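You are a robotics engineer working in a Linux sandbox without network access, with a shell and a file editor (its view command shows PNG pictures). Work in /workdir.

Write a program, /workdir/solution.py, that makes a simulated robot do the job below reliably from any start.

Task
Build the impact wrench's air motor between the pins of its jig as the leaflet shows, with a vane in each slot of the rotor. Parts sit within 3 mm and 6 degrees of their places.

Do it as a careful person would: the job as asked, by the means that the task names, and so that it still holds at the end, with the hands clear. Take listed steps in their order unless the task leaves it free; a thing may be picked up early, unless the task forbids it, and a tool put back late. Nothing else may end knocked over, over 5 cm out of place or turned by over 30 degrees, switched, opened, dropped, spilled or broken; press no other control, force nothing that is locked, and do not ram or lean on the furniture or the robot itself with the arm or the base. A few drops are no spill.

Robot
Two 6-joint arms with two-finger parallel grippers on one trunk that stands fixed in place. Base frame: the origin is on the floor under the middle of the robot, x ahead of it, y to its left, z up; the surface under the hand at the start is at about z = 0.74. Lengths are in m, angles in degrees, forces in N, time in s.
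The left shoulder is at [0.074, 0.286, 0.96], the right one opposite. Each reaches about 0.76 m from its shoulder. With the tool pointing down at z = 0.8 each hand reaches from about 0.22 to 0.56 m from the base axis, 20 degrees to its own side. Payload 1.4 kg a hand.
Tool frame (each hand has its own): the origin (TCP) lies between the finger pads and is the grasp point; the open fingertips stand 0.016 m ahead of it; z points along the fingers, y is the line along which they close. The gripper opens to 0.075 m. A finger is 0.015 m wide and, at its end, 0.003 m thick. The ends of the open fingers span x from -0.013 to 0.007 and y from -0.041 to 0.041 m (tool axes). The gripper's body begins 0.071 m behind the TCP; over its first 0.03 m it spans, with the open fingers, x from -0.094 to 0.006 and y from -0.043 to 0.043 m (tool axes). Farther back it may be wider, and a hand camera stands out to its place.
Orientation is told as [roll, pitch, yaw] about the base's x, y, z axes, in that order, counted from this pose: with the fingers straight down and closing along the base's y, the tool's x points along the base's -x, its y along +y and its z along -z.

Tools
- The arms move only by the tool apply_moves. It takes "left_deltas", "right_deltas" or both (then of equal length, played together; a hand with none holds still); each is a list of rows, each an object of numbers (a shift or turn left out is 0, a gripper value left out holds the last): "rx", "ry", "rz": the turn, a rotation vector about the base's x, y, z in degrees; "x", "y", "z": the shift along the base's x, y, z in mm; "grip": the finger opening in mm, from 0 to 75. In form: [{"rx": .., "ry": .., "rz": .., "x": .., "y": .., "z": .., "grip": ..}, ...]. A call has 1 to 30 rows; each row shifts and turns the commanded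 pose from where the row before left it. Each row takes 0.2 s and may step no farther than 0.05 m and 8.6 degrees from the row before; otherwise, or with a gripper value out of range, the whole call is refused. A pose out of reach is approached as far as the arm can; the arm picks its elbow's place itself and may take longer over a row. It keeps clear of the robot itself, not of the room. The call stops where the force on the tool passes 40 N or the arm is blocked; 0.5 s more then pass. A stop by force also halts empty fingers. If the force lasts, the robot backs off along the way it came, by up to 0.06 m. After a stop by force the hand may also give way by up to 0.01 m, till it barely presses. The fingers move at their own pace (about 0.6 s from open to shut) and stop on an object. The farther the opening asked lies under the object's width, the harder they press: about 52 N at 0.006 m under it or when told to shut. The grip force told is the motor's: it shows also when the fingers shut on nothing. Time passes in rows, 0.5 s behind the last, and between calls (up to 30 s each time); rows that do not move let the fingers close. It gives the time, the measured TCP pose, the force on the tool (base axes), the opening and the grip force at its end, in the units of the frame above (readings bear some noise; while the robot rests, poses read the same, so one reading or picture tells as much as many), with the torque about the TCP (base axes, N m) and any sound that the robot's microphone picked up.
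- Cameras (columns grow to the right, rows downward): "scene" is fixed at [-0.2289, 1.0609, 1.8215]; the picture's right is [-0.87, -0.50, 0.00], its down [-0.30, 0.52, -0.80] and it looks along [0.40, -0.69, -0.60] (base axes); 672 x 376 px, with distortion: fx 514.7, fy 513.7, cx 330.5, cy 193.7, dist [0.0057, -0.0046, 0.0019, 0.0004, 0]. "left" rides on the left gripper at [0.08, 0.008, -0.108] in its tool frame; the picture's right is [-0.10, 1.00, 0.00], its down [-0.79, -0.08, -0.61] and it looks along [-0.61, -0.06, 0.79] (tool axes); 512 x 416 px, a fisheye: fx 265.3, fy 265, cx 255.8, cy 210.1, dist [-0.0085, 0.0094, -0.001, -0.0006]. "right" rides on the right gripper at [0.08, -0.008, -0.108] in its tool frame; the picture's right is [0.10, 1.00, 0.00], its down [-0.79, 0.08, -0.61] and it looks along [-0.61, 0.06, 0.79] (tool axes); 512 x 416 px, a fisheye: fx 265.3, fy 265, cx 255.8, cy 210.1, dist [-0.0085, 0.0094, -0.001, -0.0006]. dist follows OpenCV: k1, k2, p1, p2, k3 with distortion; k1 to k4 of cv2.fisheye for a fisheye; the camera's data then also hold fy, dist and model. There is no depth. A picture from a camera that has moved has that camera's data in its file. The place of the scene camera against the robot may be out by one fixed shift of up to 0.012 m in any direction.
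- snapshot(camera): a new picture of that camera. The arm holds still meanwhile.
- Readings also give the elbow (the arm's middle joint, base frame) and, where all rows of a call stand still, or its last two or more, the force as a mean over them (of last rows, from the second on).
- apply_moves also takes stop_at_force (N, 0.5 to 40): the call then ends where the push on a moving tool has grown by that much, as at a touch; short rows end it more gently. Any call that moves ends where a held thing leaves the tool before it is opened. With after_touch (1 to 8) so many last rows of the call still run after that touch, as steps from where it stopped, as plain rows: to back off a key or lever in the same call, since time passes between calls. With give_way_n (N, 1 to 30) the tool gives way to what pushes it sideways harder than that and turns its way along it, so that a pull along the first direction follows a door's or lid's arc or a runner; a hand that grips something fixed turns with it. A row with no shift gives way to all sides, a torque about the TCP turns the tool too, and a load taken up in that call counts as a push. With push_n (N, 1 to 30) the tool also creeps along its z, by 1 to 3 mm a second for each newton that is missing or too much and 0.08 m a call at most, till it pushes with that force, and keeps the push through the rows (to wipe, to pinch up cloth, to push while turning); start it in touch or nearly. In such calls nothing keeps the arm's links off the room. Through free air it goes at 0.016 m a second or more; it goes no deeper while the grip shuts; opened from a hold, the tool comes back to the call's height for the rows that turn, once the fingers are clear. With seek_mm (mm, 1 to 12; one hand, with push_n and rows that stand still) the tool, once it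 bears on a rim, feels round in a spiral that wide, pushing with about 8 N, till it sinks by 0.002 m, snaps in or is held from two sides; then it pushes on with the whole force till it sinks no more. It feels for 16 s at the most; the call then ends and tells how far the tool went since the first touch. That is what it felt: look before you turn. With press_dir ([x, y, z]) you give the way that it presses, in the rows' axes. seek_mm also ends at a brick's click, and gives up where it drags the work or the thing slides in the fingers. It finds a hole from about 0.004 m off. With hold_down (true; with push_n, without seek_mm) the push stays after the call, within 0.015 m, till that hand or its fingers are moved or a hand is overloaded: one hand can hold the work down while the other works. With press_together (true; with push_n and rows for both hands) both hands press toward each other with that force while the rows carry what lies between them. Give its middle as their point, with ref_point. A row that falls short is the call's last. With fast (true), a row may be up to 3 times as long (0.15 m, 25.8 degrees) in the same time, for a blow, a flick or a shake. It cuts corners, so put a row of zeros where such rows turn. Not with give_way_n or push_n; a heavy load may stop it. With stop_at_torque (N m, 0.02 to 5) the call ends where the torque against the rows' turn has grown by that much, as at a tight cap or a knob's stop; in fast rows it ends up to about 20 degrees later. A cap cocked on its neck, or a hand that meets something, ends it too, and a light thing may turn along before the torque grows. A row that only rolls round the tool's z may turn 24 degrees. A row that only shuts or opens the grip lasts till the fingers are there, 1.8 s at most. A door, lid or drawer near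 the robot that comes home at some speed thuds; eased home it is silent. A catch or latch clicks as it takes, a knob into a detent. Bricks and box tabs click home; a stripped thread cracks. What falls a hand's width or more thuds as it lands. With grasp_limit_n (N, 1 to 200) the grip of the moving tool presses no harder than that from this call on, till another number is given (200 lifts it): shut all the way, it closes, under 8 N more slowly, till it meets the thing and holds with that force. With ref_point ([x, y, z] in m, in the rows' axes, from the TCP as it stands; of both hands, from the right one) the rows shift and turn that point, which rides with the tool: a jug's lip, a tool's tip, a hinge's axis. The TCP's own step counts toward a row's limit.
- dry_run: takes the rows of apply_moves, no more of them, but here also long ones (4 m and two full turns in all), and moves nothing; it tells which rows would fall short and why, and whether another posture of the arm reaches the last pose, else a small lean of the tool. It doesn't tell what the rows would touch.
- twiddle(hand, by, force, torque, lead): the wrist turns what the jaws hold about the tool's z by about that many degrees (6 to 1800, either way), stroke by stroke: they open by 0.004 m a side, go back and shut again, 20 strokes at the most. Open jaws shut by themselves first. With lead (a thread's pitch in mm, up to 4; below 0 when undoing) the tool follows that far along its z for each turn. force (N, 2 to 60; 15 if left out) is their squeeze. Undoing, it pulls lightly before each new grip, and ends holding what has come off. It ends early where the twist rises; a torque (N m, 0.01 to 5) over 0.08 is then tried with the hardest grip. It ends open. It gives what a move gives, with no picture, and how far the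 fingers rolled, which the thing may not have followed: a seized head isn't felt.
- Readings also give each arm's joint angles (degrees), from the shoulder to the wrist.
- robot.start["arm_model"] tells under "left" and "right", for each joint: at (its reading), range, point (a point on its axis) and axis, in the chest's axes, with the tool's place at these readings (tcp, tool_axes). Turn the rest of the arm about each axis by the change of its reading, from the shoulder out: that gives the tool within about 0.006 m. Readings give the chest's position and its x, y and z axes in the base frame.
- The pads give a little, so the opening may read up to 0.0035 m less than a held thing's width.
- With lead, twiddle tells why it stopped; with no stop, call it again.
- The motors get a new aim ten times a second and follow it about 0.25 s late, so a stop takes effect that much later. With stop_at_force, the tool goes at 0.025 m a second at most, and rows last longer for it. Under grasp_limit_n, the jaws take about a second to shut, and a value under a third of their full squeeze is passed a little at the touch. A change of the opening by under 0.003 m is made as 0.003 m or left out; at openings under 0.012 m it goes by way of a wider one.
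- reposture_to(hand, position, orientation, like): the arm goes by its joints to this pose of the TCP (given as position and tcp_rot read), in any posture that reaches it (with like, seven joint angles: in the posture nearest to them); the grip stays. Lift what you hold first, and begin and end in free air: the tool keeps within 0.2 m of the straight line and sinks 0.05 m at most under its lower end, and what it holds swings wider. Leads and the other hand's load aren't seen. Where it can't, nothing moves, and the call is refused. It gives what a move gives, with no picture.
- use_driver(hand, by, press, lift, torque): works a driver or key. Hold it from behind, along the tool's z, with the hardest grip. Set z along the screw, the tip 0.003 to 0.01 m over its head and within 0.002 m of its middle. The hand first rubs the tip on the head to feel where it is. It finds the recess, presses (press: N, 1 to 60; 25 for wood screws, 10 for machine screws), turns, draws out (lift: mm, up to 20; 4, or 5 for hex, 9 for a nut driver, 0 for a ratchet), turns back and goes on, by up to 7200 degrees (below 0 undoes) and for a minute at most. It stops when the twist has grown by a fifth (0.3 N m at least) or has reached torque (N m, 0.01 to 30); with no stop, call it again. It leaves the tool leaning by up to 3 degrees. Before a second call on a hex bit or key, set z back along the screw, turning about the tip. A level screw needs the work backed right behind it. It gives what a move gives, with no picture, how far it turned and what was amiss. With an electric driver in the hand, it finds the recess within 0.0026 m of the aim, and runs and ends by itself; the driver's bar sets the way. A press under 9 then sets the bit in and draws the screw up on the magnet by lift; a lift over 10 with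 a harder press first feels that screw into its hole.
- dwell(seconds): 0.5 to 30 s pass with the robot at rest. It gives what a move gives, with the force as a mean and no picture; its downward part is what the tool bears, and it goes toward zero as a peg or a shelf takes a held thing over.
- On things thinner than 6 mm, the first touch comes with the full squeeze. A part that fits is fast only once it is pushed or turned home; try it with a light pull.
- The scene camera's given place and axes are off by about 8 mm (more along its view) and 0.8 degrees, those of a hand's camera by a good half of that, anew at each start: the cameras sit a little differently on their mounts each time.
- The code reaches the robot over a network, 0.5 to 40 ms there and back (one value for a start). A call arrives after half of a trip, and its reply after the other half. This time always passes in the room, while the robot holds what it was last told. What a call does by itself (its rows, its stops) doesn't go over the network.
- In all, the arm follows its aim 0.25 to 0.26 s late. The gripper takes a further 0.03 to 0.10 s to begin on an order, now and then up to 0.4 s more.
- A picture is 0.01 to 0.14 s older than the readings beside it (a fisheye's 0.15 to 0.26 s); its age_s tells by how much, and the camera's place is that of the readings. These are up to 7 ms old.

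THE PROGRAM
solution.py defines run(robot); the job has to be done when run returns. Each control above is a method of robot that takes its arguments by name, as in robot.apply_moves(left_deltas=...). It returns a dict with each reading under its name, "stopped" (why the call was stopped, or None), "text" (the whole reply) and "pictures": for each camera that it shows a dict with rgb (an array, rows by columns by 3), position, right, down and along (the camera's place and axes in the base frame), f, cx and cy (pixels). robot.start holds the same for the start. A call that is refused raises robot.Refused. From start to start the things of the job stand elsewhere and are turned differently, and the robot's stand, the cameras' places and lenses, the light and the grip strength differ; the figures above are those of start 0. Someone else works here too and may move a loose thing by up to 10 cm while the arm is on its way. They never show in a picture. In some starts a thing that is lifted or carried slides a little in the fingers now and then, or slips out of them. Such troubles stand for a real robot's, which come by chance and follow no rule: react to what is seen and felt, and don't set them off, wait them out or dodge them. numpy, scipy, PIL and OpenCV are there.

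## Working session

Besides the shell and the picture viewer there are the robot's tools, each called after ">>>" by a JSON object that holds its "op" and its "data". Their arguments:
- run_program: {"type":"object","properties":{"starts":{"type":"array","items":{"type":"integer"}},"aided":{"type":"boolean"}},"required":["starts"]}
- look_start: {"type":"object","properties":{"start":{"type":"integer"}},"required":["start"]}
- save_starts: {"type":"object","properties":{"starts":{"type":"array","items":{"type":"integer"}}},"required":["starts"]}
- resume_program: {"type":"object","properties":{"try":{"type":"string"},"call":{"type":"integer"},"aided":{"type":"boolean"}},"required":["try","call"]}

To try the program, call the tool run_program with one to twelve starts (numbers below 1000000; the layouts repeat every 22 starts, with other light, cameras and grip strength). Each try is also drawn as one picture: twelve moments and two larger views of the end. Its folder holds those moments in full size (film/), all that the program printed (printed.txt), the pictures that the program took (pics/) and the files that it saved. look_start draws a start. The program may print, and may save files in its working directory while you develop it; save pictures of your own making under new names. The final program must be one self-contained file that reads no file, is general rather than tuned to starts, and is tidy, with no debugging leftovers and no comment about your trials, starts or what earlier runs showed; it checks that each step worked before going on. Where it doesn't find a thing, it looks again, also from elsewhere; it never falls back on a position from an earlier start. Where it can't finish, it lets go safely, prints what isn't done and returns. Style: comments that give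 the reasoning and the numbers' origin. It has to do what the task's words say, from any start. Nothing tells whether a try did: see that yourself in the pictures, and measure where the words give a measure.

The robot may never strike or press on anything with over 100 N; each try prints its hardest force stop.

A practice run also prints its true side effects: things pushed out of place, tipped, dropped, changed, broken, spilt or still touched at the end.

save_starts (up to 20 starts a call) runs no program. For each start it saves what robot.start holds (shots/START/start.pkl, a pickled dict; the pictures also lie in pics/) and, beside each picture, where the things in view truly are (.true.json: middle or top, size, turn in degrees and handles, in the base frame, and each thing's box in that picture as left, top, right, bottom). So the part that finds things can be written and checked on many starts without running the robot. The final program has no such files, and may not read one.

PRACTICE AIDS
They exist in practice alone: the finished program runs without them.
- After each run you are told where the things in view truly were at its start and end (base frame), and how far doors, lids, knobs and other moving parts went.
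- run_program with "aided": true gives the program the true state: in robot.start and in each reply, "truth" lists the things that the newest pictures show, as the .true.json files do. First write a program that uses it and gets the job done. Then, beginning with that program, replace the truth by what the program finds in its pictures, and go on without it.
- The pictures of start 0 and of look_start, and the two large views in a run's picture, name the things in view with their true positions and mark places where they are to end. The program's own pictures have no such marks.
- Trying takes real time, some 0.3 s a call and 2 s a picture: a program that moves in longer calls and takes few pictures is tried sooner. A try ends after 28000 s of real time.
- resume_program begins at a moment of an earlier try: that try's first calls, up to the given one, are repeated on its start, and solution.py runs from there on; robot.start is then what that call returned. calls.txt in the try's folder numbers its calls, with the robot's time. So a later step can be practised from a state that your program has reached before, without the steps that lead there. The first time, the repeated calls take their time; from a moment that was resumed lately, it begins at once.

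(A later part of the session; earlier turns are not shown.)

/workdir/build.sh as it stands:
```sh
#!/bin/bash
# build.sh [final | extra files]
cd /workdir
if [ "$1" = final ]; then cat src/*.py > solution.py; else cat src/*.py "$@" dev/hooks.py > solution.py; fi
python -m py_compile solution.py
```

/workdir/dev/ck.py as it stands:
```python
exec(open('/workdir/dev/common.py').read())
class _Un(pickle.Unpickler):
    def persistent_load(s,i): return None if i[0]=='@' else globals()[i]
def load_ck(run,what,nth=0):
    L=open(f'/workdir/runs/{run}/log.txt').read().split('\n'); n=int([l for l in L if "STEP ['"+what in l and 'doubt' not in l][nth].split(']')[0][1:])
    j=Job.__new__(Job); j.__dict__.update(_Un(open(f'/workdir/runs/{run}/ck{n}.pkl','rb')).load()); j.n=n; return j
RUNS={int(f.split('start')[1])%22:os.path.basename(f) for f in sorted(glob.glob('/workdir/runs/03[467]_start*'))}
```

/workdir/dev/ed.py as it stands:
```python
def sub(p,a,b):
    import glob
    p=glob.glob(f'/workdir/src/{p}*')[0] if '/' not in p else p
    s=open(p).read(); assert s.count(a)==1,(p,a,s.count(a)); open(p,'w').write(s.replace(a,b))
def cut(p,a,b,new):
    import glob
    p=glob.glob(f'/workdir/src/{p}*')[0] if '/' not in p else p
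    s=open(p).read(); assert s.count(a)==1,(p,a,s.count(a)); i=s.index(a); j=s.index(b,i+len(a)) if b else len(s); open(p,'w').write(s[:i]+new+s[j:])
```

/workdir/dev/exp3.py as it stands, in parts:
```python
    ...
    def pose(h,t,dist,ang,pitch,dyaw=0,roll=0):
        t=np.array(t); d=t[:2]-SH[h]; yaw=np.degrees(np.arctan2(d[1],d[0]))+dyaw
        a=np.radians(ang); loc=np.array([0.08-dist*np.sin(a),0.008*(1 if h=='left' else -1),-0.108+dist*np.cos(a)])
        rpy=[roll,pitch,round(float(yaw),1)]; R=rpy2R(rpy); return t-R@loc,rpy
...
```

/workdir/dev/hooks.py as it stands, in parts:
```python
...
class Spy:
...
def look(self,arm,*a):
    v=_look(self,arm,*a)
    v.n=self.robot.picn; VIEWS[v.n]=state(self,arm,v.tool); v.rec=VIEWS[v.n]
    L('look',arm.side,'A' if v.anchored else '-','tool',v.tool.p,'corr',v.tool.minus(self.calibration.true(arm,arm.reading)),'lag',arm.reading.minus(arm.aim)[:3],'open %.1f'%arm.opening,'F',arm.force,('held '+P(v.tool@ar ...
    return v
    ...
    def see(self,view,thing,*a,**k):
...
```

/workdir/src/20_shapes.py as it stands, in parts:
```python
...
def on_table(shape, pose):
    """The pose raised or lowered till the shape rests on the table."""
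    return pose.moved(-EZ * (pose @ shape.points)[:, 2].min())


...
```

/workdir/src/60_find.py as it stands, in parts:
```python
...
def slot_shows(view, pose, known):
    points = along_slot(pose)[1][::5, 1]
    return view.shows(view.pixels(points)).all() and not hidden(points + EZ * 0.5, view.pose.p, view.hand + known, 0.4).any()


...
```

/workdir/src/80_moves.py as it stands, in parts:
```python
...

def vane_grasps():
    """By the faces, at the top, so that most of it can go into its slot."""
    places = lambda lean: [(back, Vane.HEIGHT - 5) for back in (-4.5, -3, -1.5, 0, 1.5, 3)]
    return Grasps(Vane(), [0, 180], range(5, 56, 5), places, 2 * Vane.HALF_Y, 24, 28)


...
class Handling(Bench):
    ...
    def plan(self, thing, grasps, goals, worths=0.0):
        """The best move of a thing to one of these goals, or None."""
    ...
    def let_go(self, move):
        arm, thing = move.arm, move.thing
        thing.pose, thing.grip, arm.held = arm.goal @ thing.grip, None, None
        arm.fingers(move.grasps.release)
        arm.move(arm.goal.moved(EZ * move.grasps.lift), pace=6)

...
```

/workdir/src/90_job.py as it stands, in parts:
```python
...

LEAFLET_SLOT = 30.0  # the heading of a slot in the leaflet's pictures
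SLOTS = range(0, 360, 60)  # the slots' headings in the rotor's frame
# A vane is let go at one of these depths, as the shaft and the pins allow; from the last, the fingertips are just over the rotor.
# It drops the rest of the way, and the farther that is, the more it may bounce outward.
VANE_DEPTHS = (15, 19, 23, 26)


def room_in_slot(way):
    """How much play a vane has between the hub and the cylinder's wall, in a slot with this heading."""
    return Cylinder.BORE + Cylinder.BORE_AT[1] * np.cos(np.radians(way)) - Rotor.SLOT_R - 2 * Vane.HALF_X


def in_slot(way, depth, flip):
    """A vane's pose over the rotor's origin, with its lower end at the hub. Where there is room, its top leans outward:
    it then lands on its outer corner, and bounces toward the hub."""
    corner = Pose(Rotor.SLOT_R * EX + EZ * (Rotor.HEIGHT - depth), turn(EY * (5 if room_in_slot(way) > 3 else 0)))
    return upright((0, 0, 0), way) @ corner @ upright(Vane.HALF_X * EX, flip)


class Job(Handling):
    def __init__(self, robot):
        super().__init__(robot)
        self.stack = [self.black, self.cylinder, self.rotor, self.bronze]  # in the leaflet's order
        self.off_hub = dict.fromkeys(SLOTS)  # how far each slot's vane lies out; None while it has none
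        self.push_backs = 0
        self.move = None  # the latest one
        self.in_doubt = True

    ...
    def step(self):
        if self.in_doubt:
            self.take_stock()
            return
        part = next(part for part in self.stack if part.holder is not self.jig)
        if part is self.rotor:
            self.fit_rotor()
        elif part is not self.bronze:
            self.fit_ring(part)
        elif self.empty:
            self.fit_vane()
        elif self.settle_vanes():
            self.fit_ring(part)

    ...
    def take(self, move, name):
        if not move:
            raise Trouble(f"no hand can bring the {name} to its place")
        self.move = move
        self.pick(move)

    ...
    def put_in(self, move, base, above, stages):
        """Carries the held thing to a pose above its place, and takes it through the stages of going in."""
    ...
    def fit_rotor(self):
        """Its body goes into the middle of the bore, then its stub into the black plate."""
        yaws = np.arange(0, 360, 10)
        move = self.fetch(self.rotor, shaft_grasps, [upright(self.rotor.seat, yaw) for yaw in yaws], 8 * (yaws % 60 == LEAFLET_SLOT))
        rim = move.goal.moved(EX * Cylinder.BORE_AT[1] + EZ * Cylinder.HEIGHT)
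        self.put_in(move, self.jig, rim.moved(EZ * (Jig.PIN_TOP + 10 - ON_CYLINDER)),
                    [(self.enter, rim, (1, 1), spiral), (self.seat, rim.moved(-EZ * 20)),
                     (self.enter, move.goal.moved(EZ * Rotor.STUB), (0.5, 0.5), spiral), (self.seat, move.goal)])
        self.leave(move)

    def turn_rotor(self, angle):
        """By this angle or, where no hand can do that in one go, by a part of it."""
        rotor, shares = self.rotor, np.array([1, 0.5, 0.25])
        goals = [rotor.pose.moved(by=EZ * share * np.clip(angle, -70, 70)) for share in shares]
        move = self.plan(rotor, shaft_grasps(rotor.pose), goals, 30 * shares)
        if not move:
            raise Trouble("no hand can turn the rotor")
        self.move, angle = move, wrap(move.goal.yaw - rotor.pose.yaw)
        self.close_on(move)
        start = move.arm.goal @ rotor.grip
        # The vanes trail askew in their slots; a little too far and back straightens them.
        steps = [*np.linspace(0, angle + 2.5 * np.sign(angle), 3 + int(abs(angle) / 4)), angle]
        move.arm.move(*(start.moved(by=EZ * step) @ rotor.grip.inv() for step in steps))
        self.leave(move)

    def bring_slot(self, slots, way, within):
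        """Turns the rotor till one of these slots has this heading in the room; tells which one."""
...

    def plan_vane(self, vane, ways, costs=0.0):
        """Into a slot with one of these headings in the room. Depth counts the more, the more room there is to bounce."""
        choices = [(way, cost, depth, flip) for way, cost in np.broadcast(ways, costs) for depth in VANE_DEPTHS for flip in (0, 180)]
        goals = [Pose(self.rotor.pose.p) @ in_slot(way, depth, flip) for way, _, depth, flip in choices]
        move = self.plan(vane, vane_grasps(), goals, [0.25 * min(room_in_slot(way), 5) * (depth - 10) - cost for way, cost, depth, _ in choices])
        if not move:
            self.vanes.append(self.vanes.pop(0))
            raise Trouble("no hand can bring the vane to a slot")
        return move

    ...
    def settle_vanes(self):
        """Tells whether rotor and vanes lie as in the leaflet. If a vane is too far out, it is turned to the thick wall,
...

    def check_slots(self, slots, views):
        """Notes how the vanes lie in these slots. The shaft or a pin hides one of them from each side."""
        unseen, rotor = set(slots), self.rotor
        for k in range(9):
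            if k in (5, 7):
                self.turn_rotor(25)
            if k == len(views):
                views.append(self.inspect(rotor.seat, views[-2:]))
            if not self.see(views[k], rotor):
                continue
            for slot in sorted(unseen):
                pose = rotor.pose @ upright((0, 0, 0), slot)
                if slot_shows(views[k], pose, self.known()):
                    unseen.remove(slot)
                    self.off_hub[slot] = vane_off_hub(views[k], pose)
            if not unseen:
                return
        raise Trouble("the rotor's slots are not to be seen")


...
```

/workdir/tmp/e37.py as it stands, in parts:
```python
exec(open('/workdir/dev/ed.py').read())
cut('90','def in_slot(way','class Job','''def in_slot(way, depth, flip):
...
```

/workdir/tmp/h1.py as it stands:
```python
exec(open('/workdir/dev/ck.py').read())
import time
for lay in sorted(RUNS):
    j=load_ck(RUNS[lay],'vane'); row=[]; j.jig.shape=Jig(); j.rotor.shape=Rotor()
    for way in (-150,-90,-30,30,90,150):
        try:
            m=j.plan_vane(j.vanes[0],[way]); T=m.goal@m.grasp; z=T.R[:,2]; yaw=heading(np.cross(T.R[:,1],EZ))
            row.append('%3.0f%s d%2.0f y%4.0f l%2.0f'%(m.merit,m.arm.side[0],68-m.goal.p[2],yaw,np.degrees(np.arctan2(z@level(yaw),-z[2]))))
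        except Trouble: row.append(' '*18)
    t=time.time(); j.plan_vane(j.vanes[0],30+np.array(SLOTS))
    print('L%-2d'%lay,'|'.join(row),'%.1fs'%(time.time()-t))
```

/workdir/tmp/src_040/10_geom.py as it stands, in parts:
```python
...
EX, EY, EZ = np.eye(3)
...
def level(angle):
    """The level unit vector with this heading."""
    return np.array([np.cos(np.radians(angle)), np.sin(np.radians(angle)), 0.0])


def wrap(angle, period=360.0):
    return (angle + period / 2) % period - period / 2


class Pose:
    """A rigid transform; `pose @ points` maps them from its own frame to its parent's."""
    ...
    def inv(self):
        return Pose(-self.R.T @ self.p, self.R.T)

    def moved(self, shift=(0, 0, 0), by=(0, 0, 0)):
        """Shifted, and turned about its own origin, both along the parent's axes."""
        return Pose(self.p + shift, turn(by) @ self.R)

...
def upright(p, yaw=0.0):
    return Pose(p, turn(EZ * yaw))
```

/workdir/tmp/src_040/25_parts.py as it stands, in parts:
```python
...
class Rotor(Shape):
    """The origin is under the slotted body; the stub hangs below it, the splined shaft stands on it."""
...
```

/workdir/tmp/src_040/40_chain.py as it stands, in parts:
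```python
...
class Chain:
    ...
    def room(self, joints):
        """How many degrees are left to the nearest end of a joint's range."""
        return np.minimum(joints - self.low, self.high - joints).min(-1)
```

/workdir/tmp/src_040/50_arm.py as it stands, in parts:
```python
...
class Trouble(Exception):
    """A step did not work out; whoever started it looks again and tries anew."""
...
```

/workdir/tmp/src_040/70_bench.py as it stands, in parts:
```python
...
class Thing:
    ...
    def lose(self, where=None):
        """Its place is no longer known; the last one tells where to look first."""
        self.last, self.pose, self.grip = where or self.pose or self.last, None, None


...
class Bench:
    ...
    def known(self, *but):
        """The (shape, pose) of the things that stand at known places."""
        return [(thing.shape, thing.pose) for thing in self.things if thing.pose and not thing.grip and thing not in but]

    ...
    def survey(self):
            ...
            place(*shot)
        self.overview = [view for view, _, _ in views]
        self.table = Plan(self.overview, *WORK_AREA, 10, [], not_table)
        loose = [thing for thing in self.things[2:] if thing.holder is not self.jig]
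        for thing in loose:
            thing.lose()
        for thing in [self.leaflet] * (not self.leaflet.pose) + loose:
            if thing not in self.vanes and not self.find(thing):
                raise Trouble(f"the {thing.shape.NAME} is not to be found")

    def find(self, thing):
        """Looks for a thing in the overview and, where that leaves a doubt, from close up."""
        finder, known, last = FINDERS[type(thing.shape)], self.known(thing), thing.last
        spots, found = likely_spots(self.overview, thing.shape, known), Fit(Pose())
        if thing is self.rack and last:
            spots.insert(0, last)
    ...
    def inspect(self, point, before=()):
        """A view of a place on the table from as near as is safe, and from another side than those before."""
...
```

```bash
cd /workdir && cat > tmp/e38.py <<'EOF'
exec(open('/workdir/dev/ed.py').read())
cut('90','LEAFLET_SLOT = 30.0','def room_in_slot','''SLOTS = range(0, 360, 60)  # the slots' headings in the rotor's frame
WAYS = (30, -30, 90, -90, 150, -150)  # and in the room, as the leaflet shows them; the roomiest first
# A vane is let go at one of these depths, as the shaft and the pins allow; at the last, the fingertips are just over the rotor.
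# It drops the rest of the way, and the farther that is, the more it may bounce outward.
VANE_DEPTHS = np.array([15, 19, 22, 25])


''')
sub('90','''    """A vane's pose over the rotor's origin, with its lower end at the hub. Where there is room, its top leans outward:
    it then lands on its outer corner, and bounces toward the hub."""''','''    """A vane's pose over the rotor's origin, with its lower end at the hub.
    Where there is room, its top leans outward, which keeps the fingers off the shaft."""''')
sub('90','''        self.push_backs = 0
''','''        self.setbacks, self.push_backs = dict.fromkeys(WAYS, 0), 0
''')
sub('90','''        elif self.empty:
            self.fit_vane()
        elif self.settle_vanes():
''','''        elif self.strays():
            self.push_back(self.strays()[0])
        elif self.empty:
            self.fit_vane()
        elif self.ready_to_close():
''')
sub('90','8 * (yaws % 60 == LEAFLET_SLOT))','8 * (yaws % 60 == WAYS[0]))')
sub('90','''        steps = [*np.linspace(0, angle + 2.5 * np.sign(angle), 3 + int(abs(angle) / 4)), angle]
''','''        beyond = angle + 3 * np.sign(angle)
        steps = [*np.linspace(0, beyond, 2 + int(abs(beyond) / 4)), beyond, beyond, angle]
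''')
cut('90','    def plan_vane','    def check_slots','''    def plan_vane(self, vane, way):
        """Into a slot with this heading in the room. Depth counts the more, the more room there is to bounce."""
        goals = [Pose(self.rotor.pose.p) @ in_slot(way, depth, flip) for depth in VANE_DEPTHS for flip in (0, 180)]
        grasps = vane_grasps(35 if abs(wrap(way - 90, 180)) < 30 else 50)  # from the side, a low hand hides too much of the rotor
        return self.plan(vane, grasps, goals, 0.7 * min(room_in_slot(way), 5) * VANE_DEPTHS.repeat(2))

    def choose_slot(self, vane):
        """Vanes creep outward as the rotor turns, so it is turned only when no empty slot suits a hand where it is."""
        turns = lambda way, slot: round(abs(wrap(way - self.rotor.pose.yaw - slot)) / 60)
        for _, _, way, slot in sorted((turns(way, slot) + self.setbacks[way], WAYS.index(way), way, slot) for way in WAYS for slot in self.empty):
            if self.plan_vane(vane, way):
                self.bring_slot([slot], way, 3.5)
                move = self.plan_vane(vane, self.rotor.pose.yaw + slot)
                if move:
                    return move, way, slot
        self.vanes.append(self.vanes.pop(0))
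        raise Trouble("no hand can bring the vane to a slot")

    def fit_vane(self):
        if not self.vanes:
            raise Trouble("a vane is not to be found")
        rotor, vane = self.rotor, self.vanes[0]
        move, way, slot = self.choose_slot(vane)
        goal = upright(rotor.pose.p, rotor.pose.yaw).inv() @ move.goal
        self.take(move, "vane")
        play = min(room_in_slot(way) / 2, 2)
        rim = goal.moved(play * level(slot) + EZ * (Rotor.HEIGHT - goal.p[2]))
        patterns = (crosswise, lengthwise) if play > 1 else (lengthwise, crosswise)
        self.setbacks[way] += 1
        self.put_in(move, rotor, rim.moved(EZ * 25), [(self.enter, rim, (min(play, 1), 0.3), *patterns), (self.seat, rim.moved(-EZ * 13)),
                                                     (self.lower, goal.moved(-1.5 * level(slot)))])  # so that it surely meets the hub
        self.setbacks[way] -= 1
        self.let_go(move)
        self.vanes.remove(vane)
        self.check_slots([slot], [self.look(move.arm)])
        if slot in self.empty:
            raise Trouble("the vane is not to be seen in its slot")

    def strays(self):
        """The slots whose vanes are nearly 3 mm from their place, 0.5 mm off the hub.
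        To push one back lets the others creep, so the bound widens each time."""
        return [slot for slot in SLOTS if (self.off_hub[slot] or 0) > 3 + 0.15 * self.push_backs]

    def push_back(self, slot):
        """The cylinder's thick wall does that, as the vane is turned there."""
        self.push_backs += 1
        self.bring_slot([slot], np.copysign(150, wrap(self.rotor.pose.yaw + slot)), 2)
        self.off_hub[slot] = 0

    def ready_to_close(self):
        """A last look at what the bronze plate is to cover."""
        self.bring_slot(SLOTS, WAYS[0], 2)
        self.check_slots(SLOTS, [])
        self.bring_slot(SLOTS, WAYS[0], 3)
        return not self.empty and not self.strays()

''')
sub('90','slot_shows(views[k], pose, self.known())','slot_shows(views[k], pose, self.known(self.cylinder))')
sub('80','def vane_grasps():','def vane_grasps(most_lean):')
sub('80','range(5, 56, 5), places, 2 * Vane','range(5, most_lean + 1, 5), places, 2 * Vane')
sub('70','''                raise Trouble(f"the {thing.shape.NAME} is not to be found")

    def find(''','''                raise Trouble(f"the {thing.shape.NAME} is not to be found")
            if thing in self.vanes and not thing.holder:  # it was set down on the table
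                thing.pose = on_table(thing.shape, thing.last)
                if not self.see(self.inspect(thing.pose.p), thing):
                    thing.lose()

    def find(''')
EOF
python tmp/e38.py && ./build.sh && sed -i 's/m=j.plan_vane(j.vanes\[0\],\[way\]);/m=j.plan_vane(j.vanes[0],way);/; s/except Trouble/except AttributeError/; s/t=time.time(); j.plan_vane.*/t=time.time()/' tmp/h1.py && python tmp/h1.py | cut -c1-130; grep -n "LEAFLET_SLOT" src/*; sed -n '/def pick/,/def let_go/p' src/80*; sed -n '/def take_stock/,/def take(/p' src/90*
```

```text
L0   65l d25 y  30 l35| 88r d15 y  90 l25|122l d22 y -30 l30|133r d25 y  30 l25| 87l d15 y -90 l40| 65r d25 y -30 l35 0.0s
L1   65l d25 y  30 l35|                  |121l d22 y -30 l30|108l d19 y  30 l40| 85l d15 y -90 l40| 65l d25 y -30 l35 0.0s
L2   65l d25 y  30 l35| 87r d15 y  90 l40|135l d25 y -30 l20|133l d25 y  30 l25| 88l d15 y -90 l30| 65l d25 y -30 l35 0.0s
L3   65l d25 y  30 l35| 88r d16 y  90 l30|133l d26 y -30 l25|133r d26 y  30 l25| 88l d16 y -90 l35| 65l d25 y -30 l35 0.0s
L4   65r d25 y  30 l35| 88r d16 y  90 l30|106r d20 y -30 l40|133r d26 y  30 l25| 83r d16 y  90 l30| 65r d25 y -30 l35 0.0s
L5   65l d25 y  30 l35| 89l d16 y -90 l10|138l d26 y -30 l15|141l d26 y  30 l10| 97l d20 y -90 l30| 66r d25 y 150 l 5 0.0s
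L6   65r d25 y  30 l35|                  |119l d22 y -30 l30| 99l d19 y  30 l40|                  | 65l d25 y -30 l35 0.0s
L7   65r d25 y  30 l35|                  |100l d20 y -30 l40|112r d20 y  30 l35|                  | 62l d25 y -30 l50 0.0s
L8   65l d25 y  30 l35| 87l d16 y -90 l20|135l d26 y -30 l20|135l d26 y  30 l20| 88l d16 y -90 l25| 65l d25 y -30 l35 0.0s
L9   65l d25 y  30 l35| 88r d15 y  90 l30|122l d22 y -30 l30|131r d25 y  30 l25| 87l d15 y -90 l40| 65l d25 y -30 l35 0.0s
L10  65r d25 y  30 l35| 88r d15 y  90 l20|135r d25 y -30 l20|135r d25 y  30 l20| 86r d15 y  90 l30| 65r d25 y -30 l35 0.0s
L11  65l d25 y  30 l35| 97r d19 y  90 l30|130l d25 y -30 l25|130r d25 y  30 l25| 87l d15 y -90 l35| 65l d25 y -30 l35 0.0s
L12  65l d25 y  30 l35| 88r d15 y  90 l25|133l d25 y -30 l25|133r d25 y  30 l25| 88l d15 y -90 l25| 65r d25 y -30 l35 0.0s
L13  65r d25 y  30 l35|                  |                  |105r d20 y  30 l40|                  | 48r d25 y -30 l50 0.0s
L14  65r d25 y  30 l40|                  |112l d20 y -30 l35|111r d20 y  30 l35|                  | 65l d25 y -30 l40 0.0s
L15  65l d25 y  30 l35| 88r d16 y  90 l35|122l d23 y -30 l30|128r d26 y  30 l25| 87l d16 y -90 l40| 65l d25 y -30 l35 0.0s
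L16  65l d25 y  30 l35| 87r d15 y  90 l40|135l d25 y -30 l20|135l d25 y  30 l20| 88l d15 y -90 l25| 65l d25 y -30 l35 0.0s
L17  65l d25 y  30 l35| 88r d15 y  90 l35|135l d25 y -30 l20|133l d25 y  30 l25| 88l d15 y -90 l30| 65l d25 y -30 l35 0.0s
L18  65l d25 y  30 l35| 88r d16 y  90 l30|133l d26 y -30 l25|132r d26 y  30 l25| 88l d16 y -90 l25| 65l d25 y -30 l35 0.0s
L19  65r d25 y  30 l35| 88r d15 y  90 l25|113r d22 y -30 l30|133r d25 y  30 l25| 86r d15 y  90 l30| 65r d25 y -30 l35 0.0s
L20  65r d25 y  30 l35|                  |110l d20 y -30 l35|108l d20 y  30 l40|                  | 65l d25 y -30 l40 0.0s
L21  65l d25 y  30 l35|                  |122l d23 y -30 l30|108l d20 y  30 l40| 82l d16 y -90 l40| 65l d25 y -30 l35 0.0s
    def pick(self, move):
        self.close_on(move)
        move.thing.holder = None
        move.arm.move(move.arm.goal.moved(EZ * (move.grasps.lift + 10)), pace=6)

    def let_go(self, move):
    def take_stock(self):
        """Finds out afresh whether the part last handled is in the jig, and where the rest is."""
        if self.move:
            self.move.arm.failed_at.append(self.move.arm.goal)
        self.free_hands()
        if self.move and self.move.thing in self.stack:
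            part, views = self.move.thing, []
            part.holder = None
            while len(views) < 2 and not part.holder:
                views.append(self.inspect(np.zeros(3), views))
                self.see_seated(views[-1], part)
        if self.move and self.rotor.holder and self.move.thing is not self.bronze:
            self.check_slots(SLOTS, [])
        self.move = None
        self.survey()
        self.vanes = [vane for vane in self.vanes if vane.pose]
        self.in_doubt = False

    def free_hands(self):
        """A rotor that was being turned stays in the jig; anything else goes to a free place on the table."""
        move = self.move
        if move:
            self.picture(move.arm)
        if move and move.arm.held:
            if move.thing.holder:
                return self.let_go(move)
            spot = next(iter(self.free_spots(35, move.thing.pose.p, 1)), move.thing.pose.p)
            self.set_down(move, on_table(move.thing.shape, Pose(spot, move.thing.pose.R)))

    def take(self, move, name):
```

```bash
cd /workdir && ls && wc -l src/* && cat build.sh && cat tmp/resume.txt 2>/dev/null; ls runs 2>/dev/null | tail -5
```

```text
__pycache__
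build.sh
dev
pics
runs
shots
solution.py
src
start0
tmp
    78 src/10_geom.py
   126 src/20_shapes.py
   251 src/25_parts.py
   314 src/30_view.py
    63 src/40_chain.py
   194 src/50_arm.py
   187 src/60_find.py
   295 src/70_bench.py
   248 src/80_moves.py
   275 src/90_job.py
  2031 total
#!/bin/bash
# build.sh [final | extra files]
cd /workdir
if [ "$1" = final ]; then cat src/*.py > solution.py; else cat src/*.py "$@" dev/hooks.py > solution.py; fi
python -m py_compile solution.py
/workdir/runs/037_start273/ck519.pkl
041_start287
041_start291
041_start292
041_start293
041_start296
```

```bash
cd /workdir && cat src/90_job*
```

```text
# ---------------------------------------------------------------- the job

SLOTS = range(0, 360, 60)  # the slots' headings in the rotor's frame
WAYS = (30, -30, 90, -90, 150, -150)  # and in the room, as the leaflet shows them; the roomiest first
# A vane is let go at one of these depths, as the shaft and the pins allow; at the last, the fingertips are just over the rotor.
# It drops the rest of the way, and the farther that is, the more it may bounce outward.
VANE_DEPTHS = np.array([15, 19, 22, 25])


def room_in_slot(way):
    """How much play a vane has between the hub and the cylinder's wall, in a slot with this heading."""
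    return Cylinder.BORE + Cylinder.BORE_AT[1] * np.cos(np.radians(way)) - Rotor.SLOT_R - 2 * Vane.HALF_X


def in_slot(way, depth, flip):
    """A vane's pose over the rotor's origin, with its lower end at the hub.
    Where there is room, its top leans outward, which keeps the fingers off the shaft."""
    corner = Pose(Rotor.SLOT_R * EX + EZ * (Rotor.HEIGHT - depth), turn(EY * (5 if room_in_slot(way) > 3 else 0)))
    return upright((0, 0, 0), way) @ corner @ upright(Vane.HALF_X * EX, flip)


class Job(Handling):
    def __init__(self, robot):
        super().__init__(robot)
        self.stack = [self.black, self.cylinder, self.rotor, self.bronze]  # in the leaflet's order
        self.off_hub = dict.fromkeys(SLOTS)  # how far each slot's vane lies out; None while it has none
        self.setbacks, self.push_backs = dict.fromkeys(WAYS, 0), 0
        self.move = None  # the latest one
        self.in_doubt = True

    @property
    def empty(self):
        return [slot for slot in SLOTS if self.off_hub[slot] is None]

    def missing(self):
        """What is left to do, in order."""
        names = [part.shape.NAME for part in self.stack if part.holder is not self.jig]
        return names[:-1] + ["vane"] * len(self.empty) + names[-1:]

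    def step(self):
        if self.in_doubt:
            self.take_stock()
            return
        part = next(part for part in self.stack if part.holder is not self.jig)
        if part is self.rotor:
            self.fit_rotor()
        elif part is not self.bronze:
            self.fit_ring(part)
        elif self.strays():
            self.push_back(self.strays()[0])
        elif self.empty:
            self.fit_vane()
        elif self.ready_to_close():
            self.fit_ring(part)

    def take_stock(self):
        """Finds out afresh whether the part last handled is in the jig, and where the rest is."""
        if self.move:
            self.move.arm.failed_at.append(self.move.arm.goal)
        self.free_hands()
        if self.move and self.move.thing in self.stack:
            part, views = self.move.thing, []
            part.holder = None
            while len(views) < 2 and not part.holder:
                views.append(self.inspect(np.zeros(3), views))
                self.see_seated(views[-1], part)
        if self.move and self.rotor.holder and self.move.thing is not self.bronze:
            self.check_slots(SLOTS, [])
        self.move = None
        self.survey()
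        self.vanes = [vane for vane in self.vanes if vane.pose]
        self.in_doubt = False

    def free_hands(self):
        """A rotor that was being turned stays in the jig; anything else goes to a free place on the table."""
        move = self.move
        if move:
            self.picture(move.arm)
        if move and move.arm.held:
            if move.thing.holder:
                return self.let_go(move)
            spot = next(iter(self.free_spots(35, move.thing.pose.p, 1)), move.thing.pose.p)
            self.set_down(move, on_table(move.thing.shape, Pose(spot, move.thing.pose.R)))

    def take(self, move, name):
        if not move:
            raise Trouble(f"no hand can bring the {name} to its place")
        self.move = move
        self.pick(move)

    def fetch(self, part, grasps_at, goals, worths=0.0):
        """Takes up a part for one of these goals; where no single move will do, it is first set down anew."""
        for _ in range(3):
            move = self.plan(part, grasps_at(part.pose), goals, worths)
            if move:
                break
            self.rearrange(part, grasps_at, goals)
        self.take(move, part.shape.NAME)
        return move

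    def rearrange(self, part, grasps_at, goals):
        """Turns a part on the table, or moves it to a free place, to where a hand gets it better.
        A rotor that lies stays so, since it would hardly stand on its stub; a ring is stood up."""
        stays = part is self.rotor and part.pose.tilt > 20
        lies = stays or part.pose.tilt > 50
        flat = turn_onto(part.pose.R[:, 2], unit(part.pose.R[:, 2] * [1, 1, 0]) if stays else EZ) @ part.pose.R
        spots = self.free_spots(42, -EX * 130, 10 if stays else 4) if lies else [part.pose.p] + self.free_spots(42, part.pose.p, 2)
        stops = [on_table(part.shape, Pose(spot, turn(EZ * yaw) @ flat) @ Pose(-EZ * part.shape.HEIGHT / 2))
                 for spot in spots for yaw in range(0, 360, 15 if stays else 45)]
        move = None
        for grasps in lying_grasps(part.shape, part.pose) if lies else [grasps_at(part.pose)]:
            move = move or stops and self.plan_stopover(part, grasps, stops, grasps_at(stops[0]), goals)
        self.take(move, part.shape.NAME)
        self.set_down(move, move.goal)
        if not self.see(self.look(move.arm), part, 8, 180):
            raise Trouble(f"the {part.shape.NAME} didn't stay where it was put")

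    def put_in(self, move, base, above, stages):
        """Carries the held thing to a pose above its place, and takes it through the stages of going in."""
        for tries_left in (2, 1, 0):
            try:
                self.travel(move.arm, base.pose @ above @ move.thing.grip.inv())
                self.look(move.arm)
                for stage, *arguments in stages:
                    stage(move.arm, base, *arguments)
                return
            except Trouble:
                if not (tries_left and move.arm.held):
                    raise

    def leave(self, move):
        self.let_go(move)
        move.thing.pose = move.goal
        if not self.see_seated(self.look(move.arm), move.thing, 15):
            raise Trouble(f"the {move.thing.shape.NAME} is not to be seen at its place")

    def fit_ring(self, ring):
        # The leaflet has the cylinder's thick wall on the label's side.
        goals = [upright(ring.seat, yaw) for yaw in range(-90, 270, ring.shape.SYMMETRY)]
        move = self.fetch(ring, lambda pose: ring_grasps(ring.shape), goals)
        rim = Pose(EZ * Jig.PIN_TOP, move.goal.R)
        self.put_in(move, self.jig, rim.moved(EZ * 12), [(self.enter, rim, (0.6, 0.6), twist, spiral), (self.seat, move.goal)])
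        self.leave(move)

    def fit_rotor(self):
        """Its body goes into the middle of the bore, then its stub into the black plate."""
        yaws = np.arange(0, 360, 10)
        move = self.fetch(self.rotor, shaft_grasps, [upright(self.rotor.seat, yaw) for yaw in yaws], 8 * (yaws % 60 == WAYS[0]))
        rim = move.goal.moved(EX * Cylinder.BORE_AT[1] + EZ * Cylinder.HEIGHT)
        self.put_in(move, self.jig, rim.moved(EZ * (Jig.PIN_TOP + 10 - ON_CYLINDER)),
                    [(self.enter, rim, (1, 1), spiral), (self.seat, rim.moved(-EZ * 20)),
                     (self.enter, move.goal.moved(EZ * Rotor.STUB), (0.5, 0.5), spiral), (self.seat, move.goal)])
        self.leave(move)

    def turn_rotor(self, angle):
        """By this angle or, where no hand can do that in one go, by a part of it."""
        rotor, shares = self.rotor, np.array([1, 0.5, 0.25])
        goals = [rotor.pose.moved(by=EZ * share * np.clip(angle, -70, 70)) for share in shares]
        move = self.plan(rotor, shaft_grasps(rotor.pose), goals, 30 * shares)
        if not move:
            raise Trouble("no hand can turn the rotor")
        self.move, angle = move, wrap(move.goal.yaw - rotor.pose.yaw)
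        self.close_on(move)
        start = move.arm.goal @ rotor.grip
        # The vanes trail askew in their slots; a little too far and back straightens them.
        beyond = angle + 3 * np.sign(angle)
        steps = [*np.linspace(0, beyond, 2 + int(abs(beyond) / 4)), beyond, beyond, angle]
        move.arm.move(*(start.moved(by=EZ * step) @ rotor.grip.inv() for step in steps))
        self.leave(move)

    def bring_slot(self, slots, way, within):
        """Turns the rotor till one of these slots has this heading in the room; tells which one."""
        for attempt in range(12):
            slot = min(slots, key=lambda slot: abs(wrap(way - self.rotor.pose.yaw - slot)))
            angle = wrap(way - self.rotor.pose.yaw - slot)
            if abs(angle) < within + min(0.5 * attempt, 2):
                return slot
            self.turn_rotor(angle)
        raise Trouble("the rotor doesn't follow the hand")

    def plan_vane(self, vane, way):
        """Into a slot with this heading in the room. Depth counts the more, the more room there is to bounce."""
        goals = [Pose(self.rotor.pose.p) @ in_slot(way, depth, flip) for depth in VANE_DEPTHS for flip in (0, 180)]
        grasps = vane_grasps(35 if abs(wrap(way - 90, 180)) < 30 else 50)  # from the side, a low hand hides too much of the rotor
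        return self.plan(vane, grasps, goals, 0.7 * min(room_in_slot(way), 5) * VANE_DEPTHS.repeat(2))

    def choose_slot(self, vane):
        """Vanes creep outward as the rotor turns, so it is turned only when no empty slot suits a hand where it is."""
        turns = lambda way, slot: round(abs(wrap(way - self.rotor.pose.yaw - slot)) / 60)
        for _, _, way, slot in sorted((turns(way, slot) + self.setbacks[way], WAYS.index(way), way, slot) for way in WAYS for slot in self.empty):
            if self.plan_vane(vane, way):
                self.bring_slot([slot], way, 3.5)
                move = self.plan_vane(vane, self.rotor.pose.yaw + slot)
                if move:
                    return move, way, slot
        self.vanes.append(self.vanes.pop(0))
        raise Trouble("no hand can bring the vane to a slot")

    def fit_vane(self):
        if not self.vanes:
            raise Trouble("a vane is not to be found")
        rotor, vane = self.rotor, self.vanes[0]
        move, way, slot = self.choose_slot(vane)
        goal = upright(rotor.pose.p, rotor.pose.yaw).inv() @ move.goal
        self.take(move, "vane")
        play = min(room_in_slot(way) / 2, 2)
        rim = goal.moved(play * level(slot) + EZ * (Rotor.HEIGHT - goal.p[2]))
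        patterns = (crosswise, lengthwise) if play > 1 else (lengthwise, crosswise)
        self.setbacks[way] += 1
        self.put_in(move, rotor, rim.moved(EZ * 25), [(self.enter, rim, (min(play, 1), 0.3), *patterns), (self.seat, rim.moved(-EZ * 13)),
                                                     (self.lower, goal.moved(-1.5 * level(slot)))])  # so that it surely meets the hub
        self.setbacks[way] -= 1
        self.let_go(move)
        self.vanes.remove(vane)
        self.check_slots([slot], [self.look(move.arm)])
        if slot in self.empty:
            raise Trouble("the vane is not to be seen in its slot")

    def strays(self):
        """The slots whose vanes are nearly 3 mm from their place, 0.5 mm off the hub.
        To push one back lets the others creep, so the bound widens each time."""
        return [slot for slot in SLOTS if (self.off_hub[slot] or 0) > 3 + 0.15 * self.push_backs]

    def push_back(self, slot):
        """The cylinder's thick wall does that, as the vane is turned there."""
        self.push_backs += 1
        self.bring_slot([slot], np.copysign(150, wrap(self.rotor.pose.yaw + slot)), 2)
        self.off_hub[slot] = 0

    def ready_to_close(self):
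        """A last look at what the bronze plate is to cover."""
        self.bring_slot(SLOTS, WAYS[0], 2)
        self.check_slots(SLOTS, [])
        self.bring_slot(SLOTS, WAYS[0], 3)
        return not self.empty and not self.strays()

    def check_slots(self, slots, views):
        """Notes how the vanes lie in these slots. The shaft or a pin hides one of them from each side."""
        unseen, rotor = set(slots), self.rotor
        for k in range(9):
            if k in (5, 7):
                self.turn_rotor(25)
            if k == len(views):
                views.append(self.inspect(rotor.seat, views[-2:]))
            if not self.see(views[k], rotor):
                continue
            for slot in sorted(unseen):
                pose = rotor.pose @ upright((0, 0, 0), slot)
                if slot_shows(views[k], pose, self.known(self.cylinder)):
                    unseen.remove(slot)
                    self.off_hub[slot] = vane_off_hub(views[k], pose)
            if not unseen:
                return
        raise Trouble("the rotor's slots are not to be seen")


def run(robot):
    job, troubles = Job(robot), []
    while job.missing() and troubles.count(len(job.missing())) < 8:
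        try:
            job.step()
        except (Trouble, robot.Refused) as trouble:
            print(f"{trouble}; looking again")
            troubles.append(len(job.missing()))
            job.in_doubt = True
    for last_step in [job.free_hands] + [arm.park for arm in job.arms]:
        for _ in range(3):
            try:
                last_step()
                break
            except (Trouble, robot.Refused) as trouble:
                print(trouble)
    print("not done: " + ", ".join(job.missing()) if job.missing() else "the air motor is built")
```

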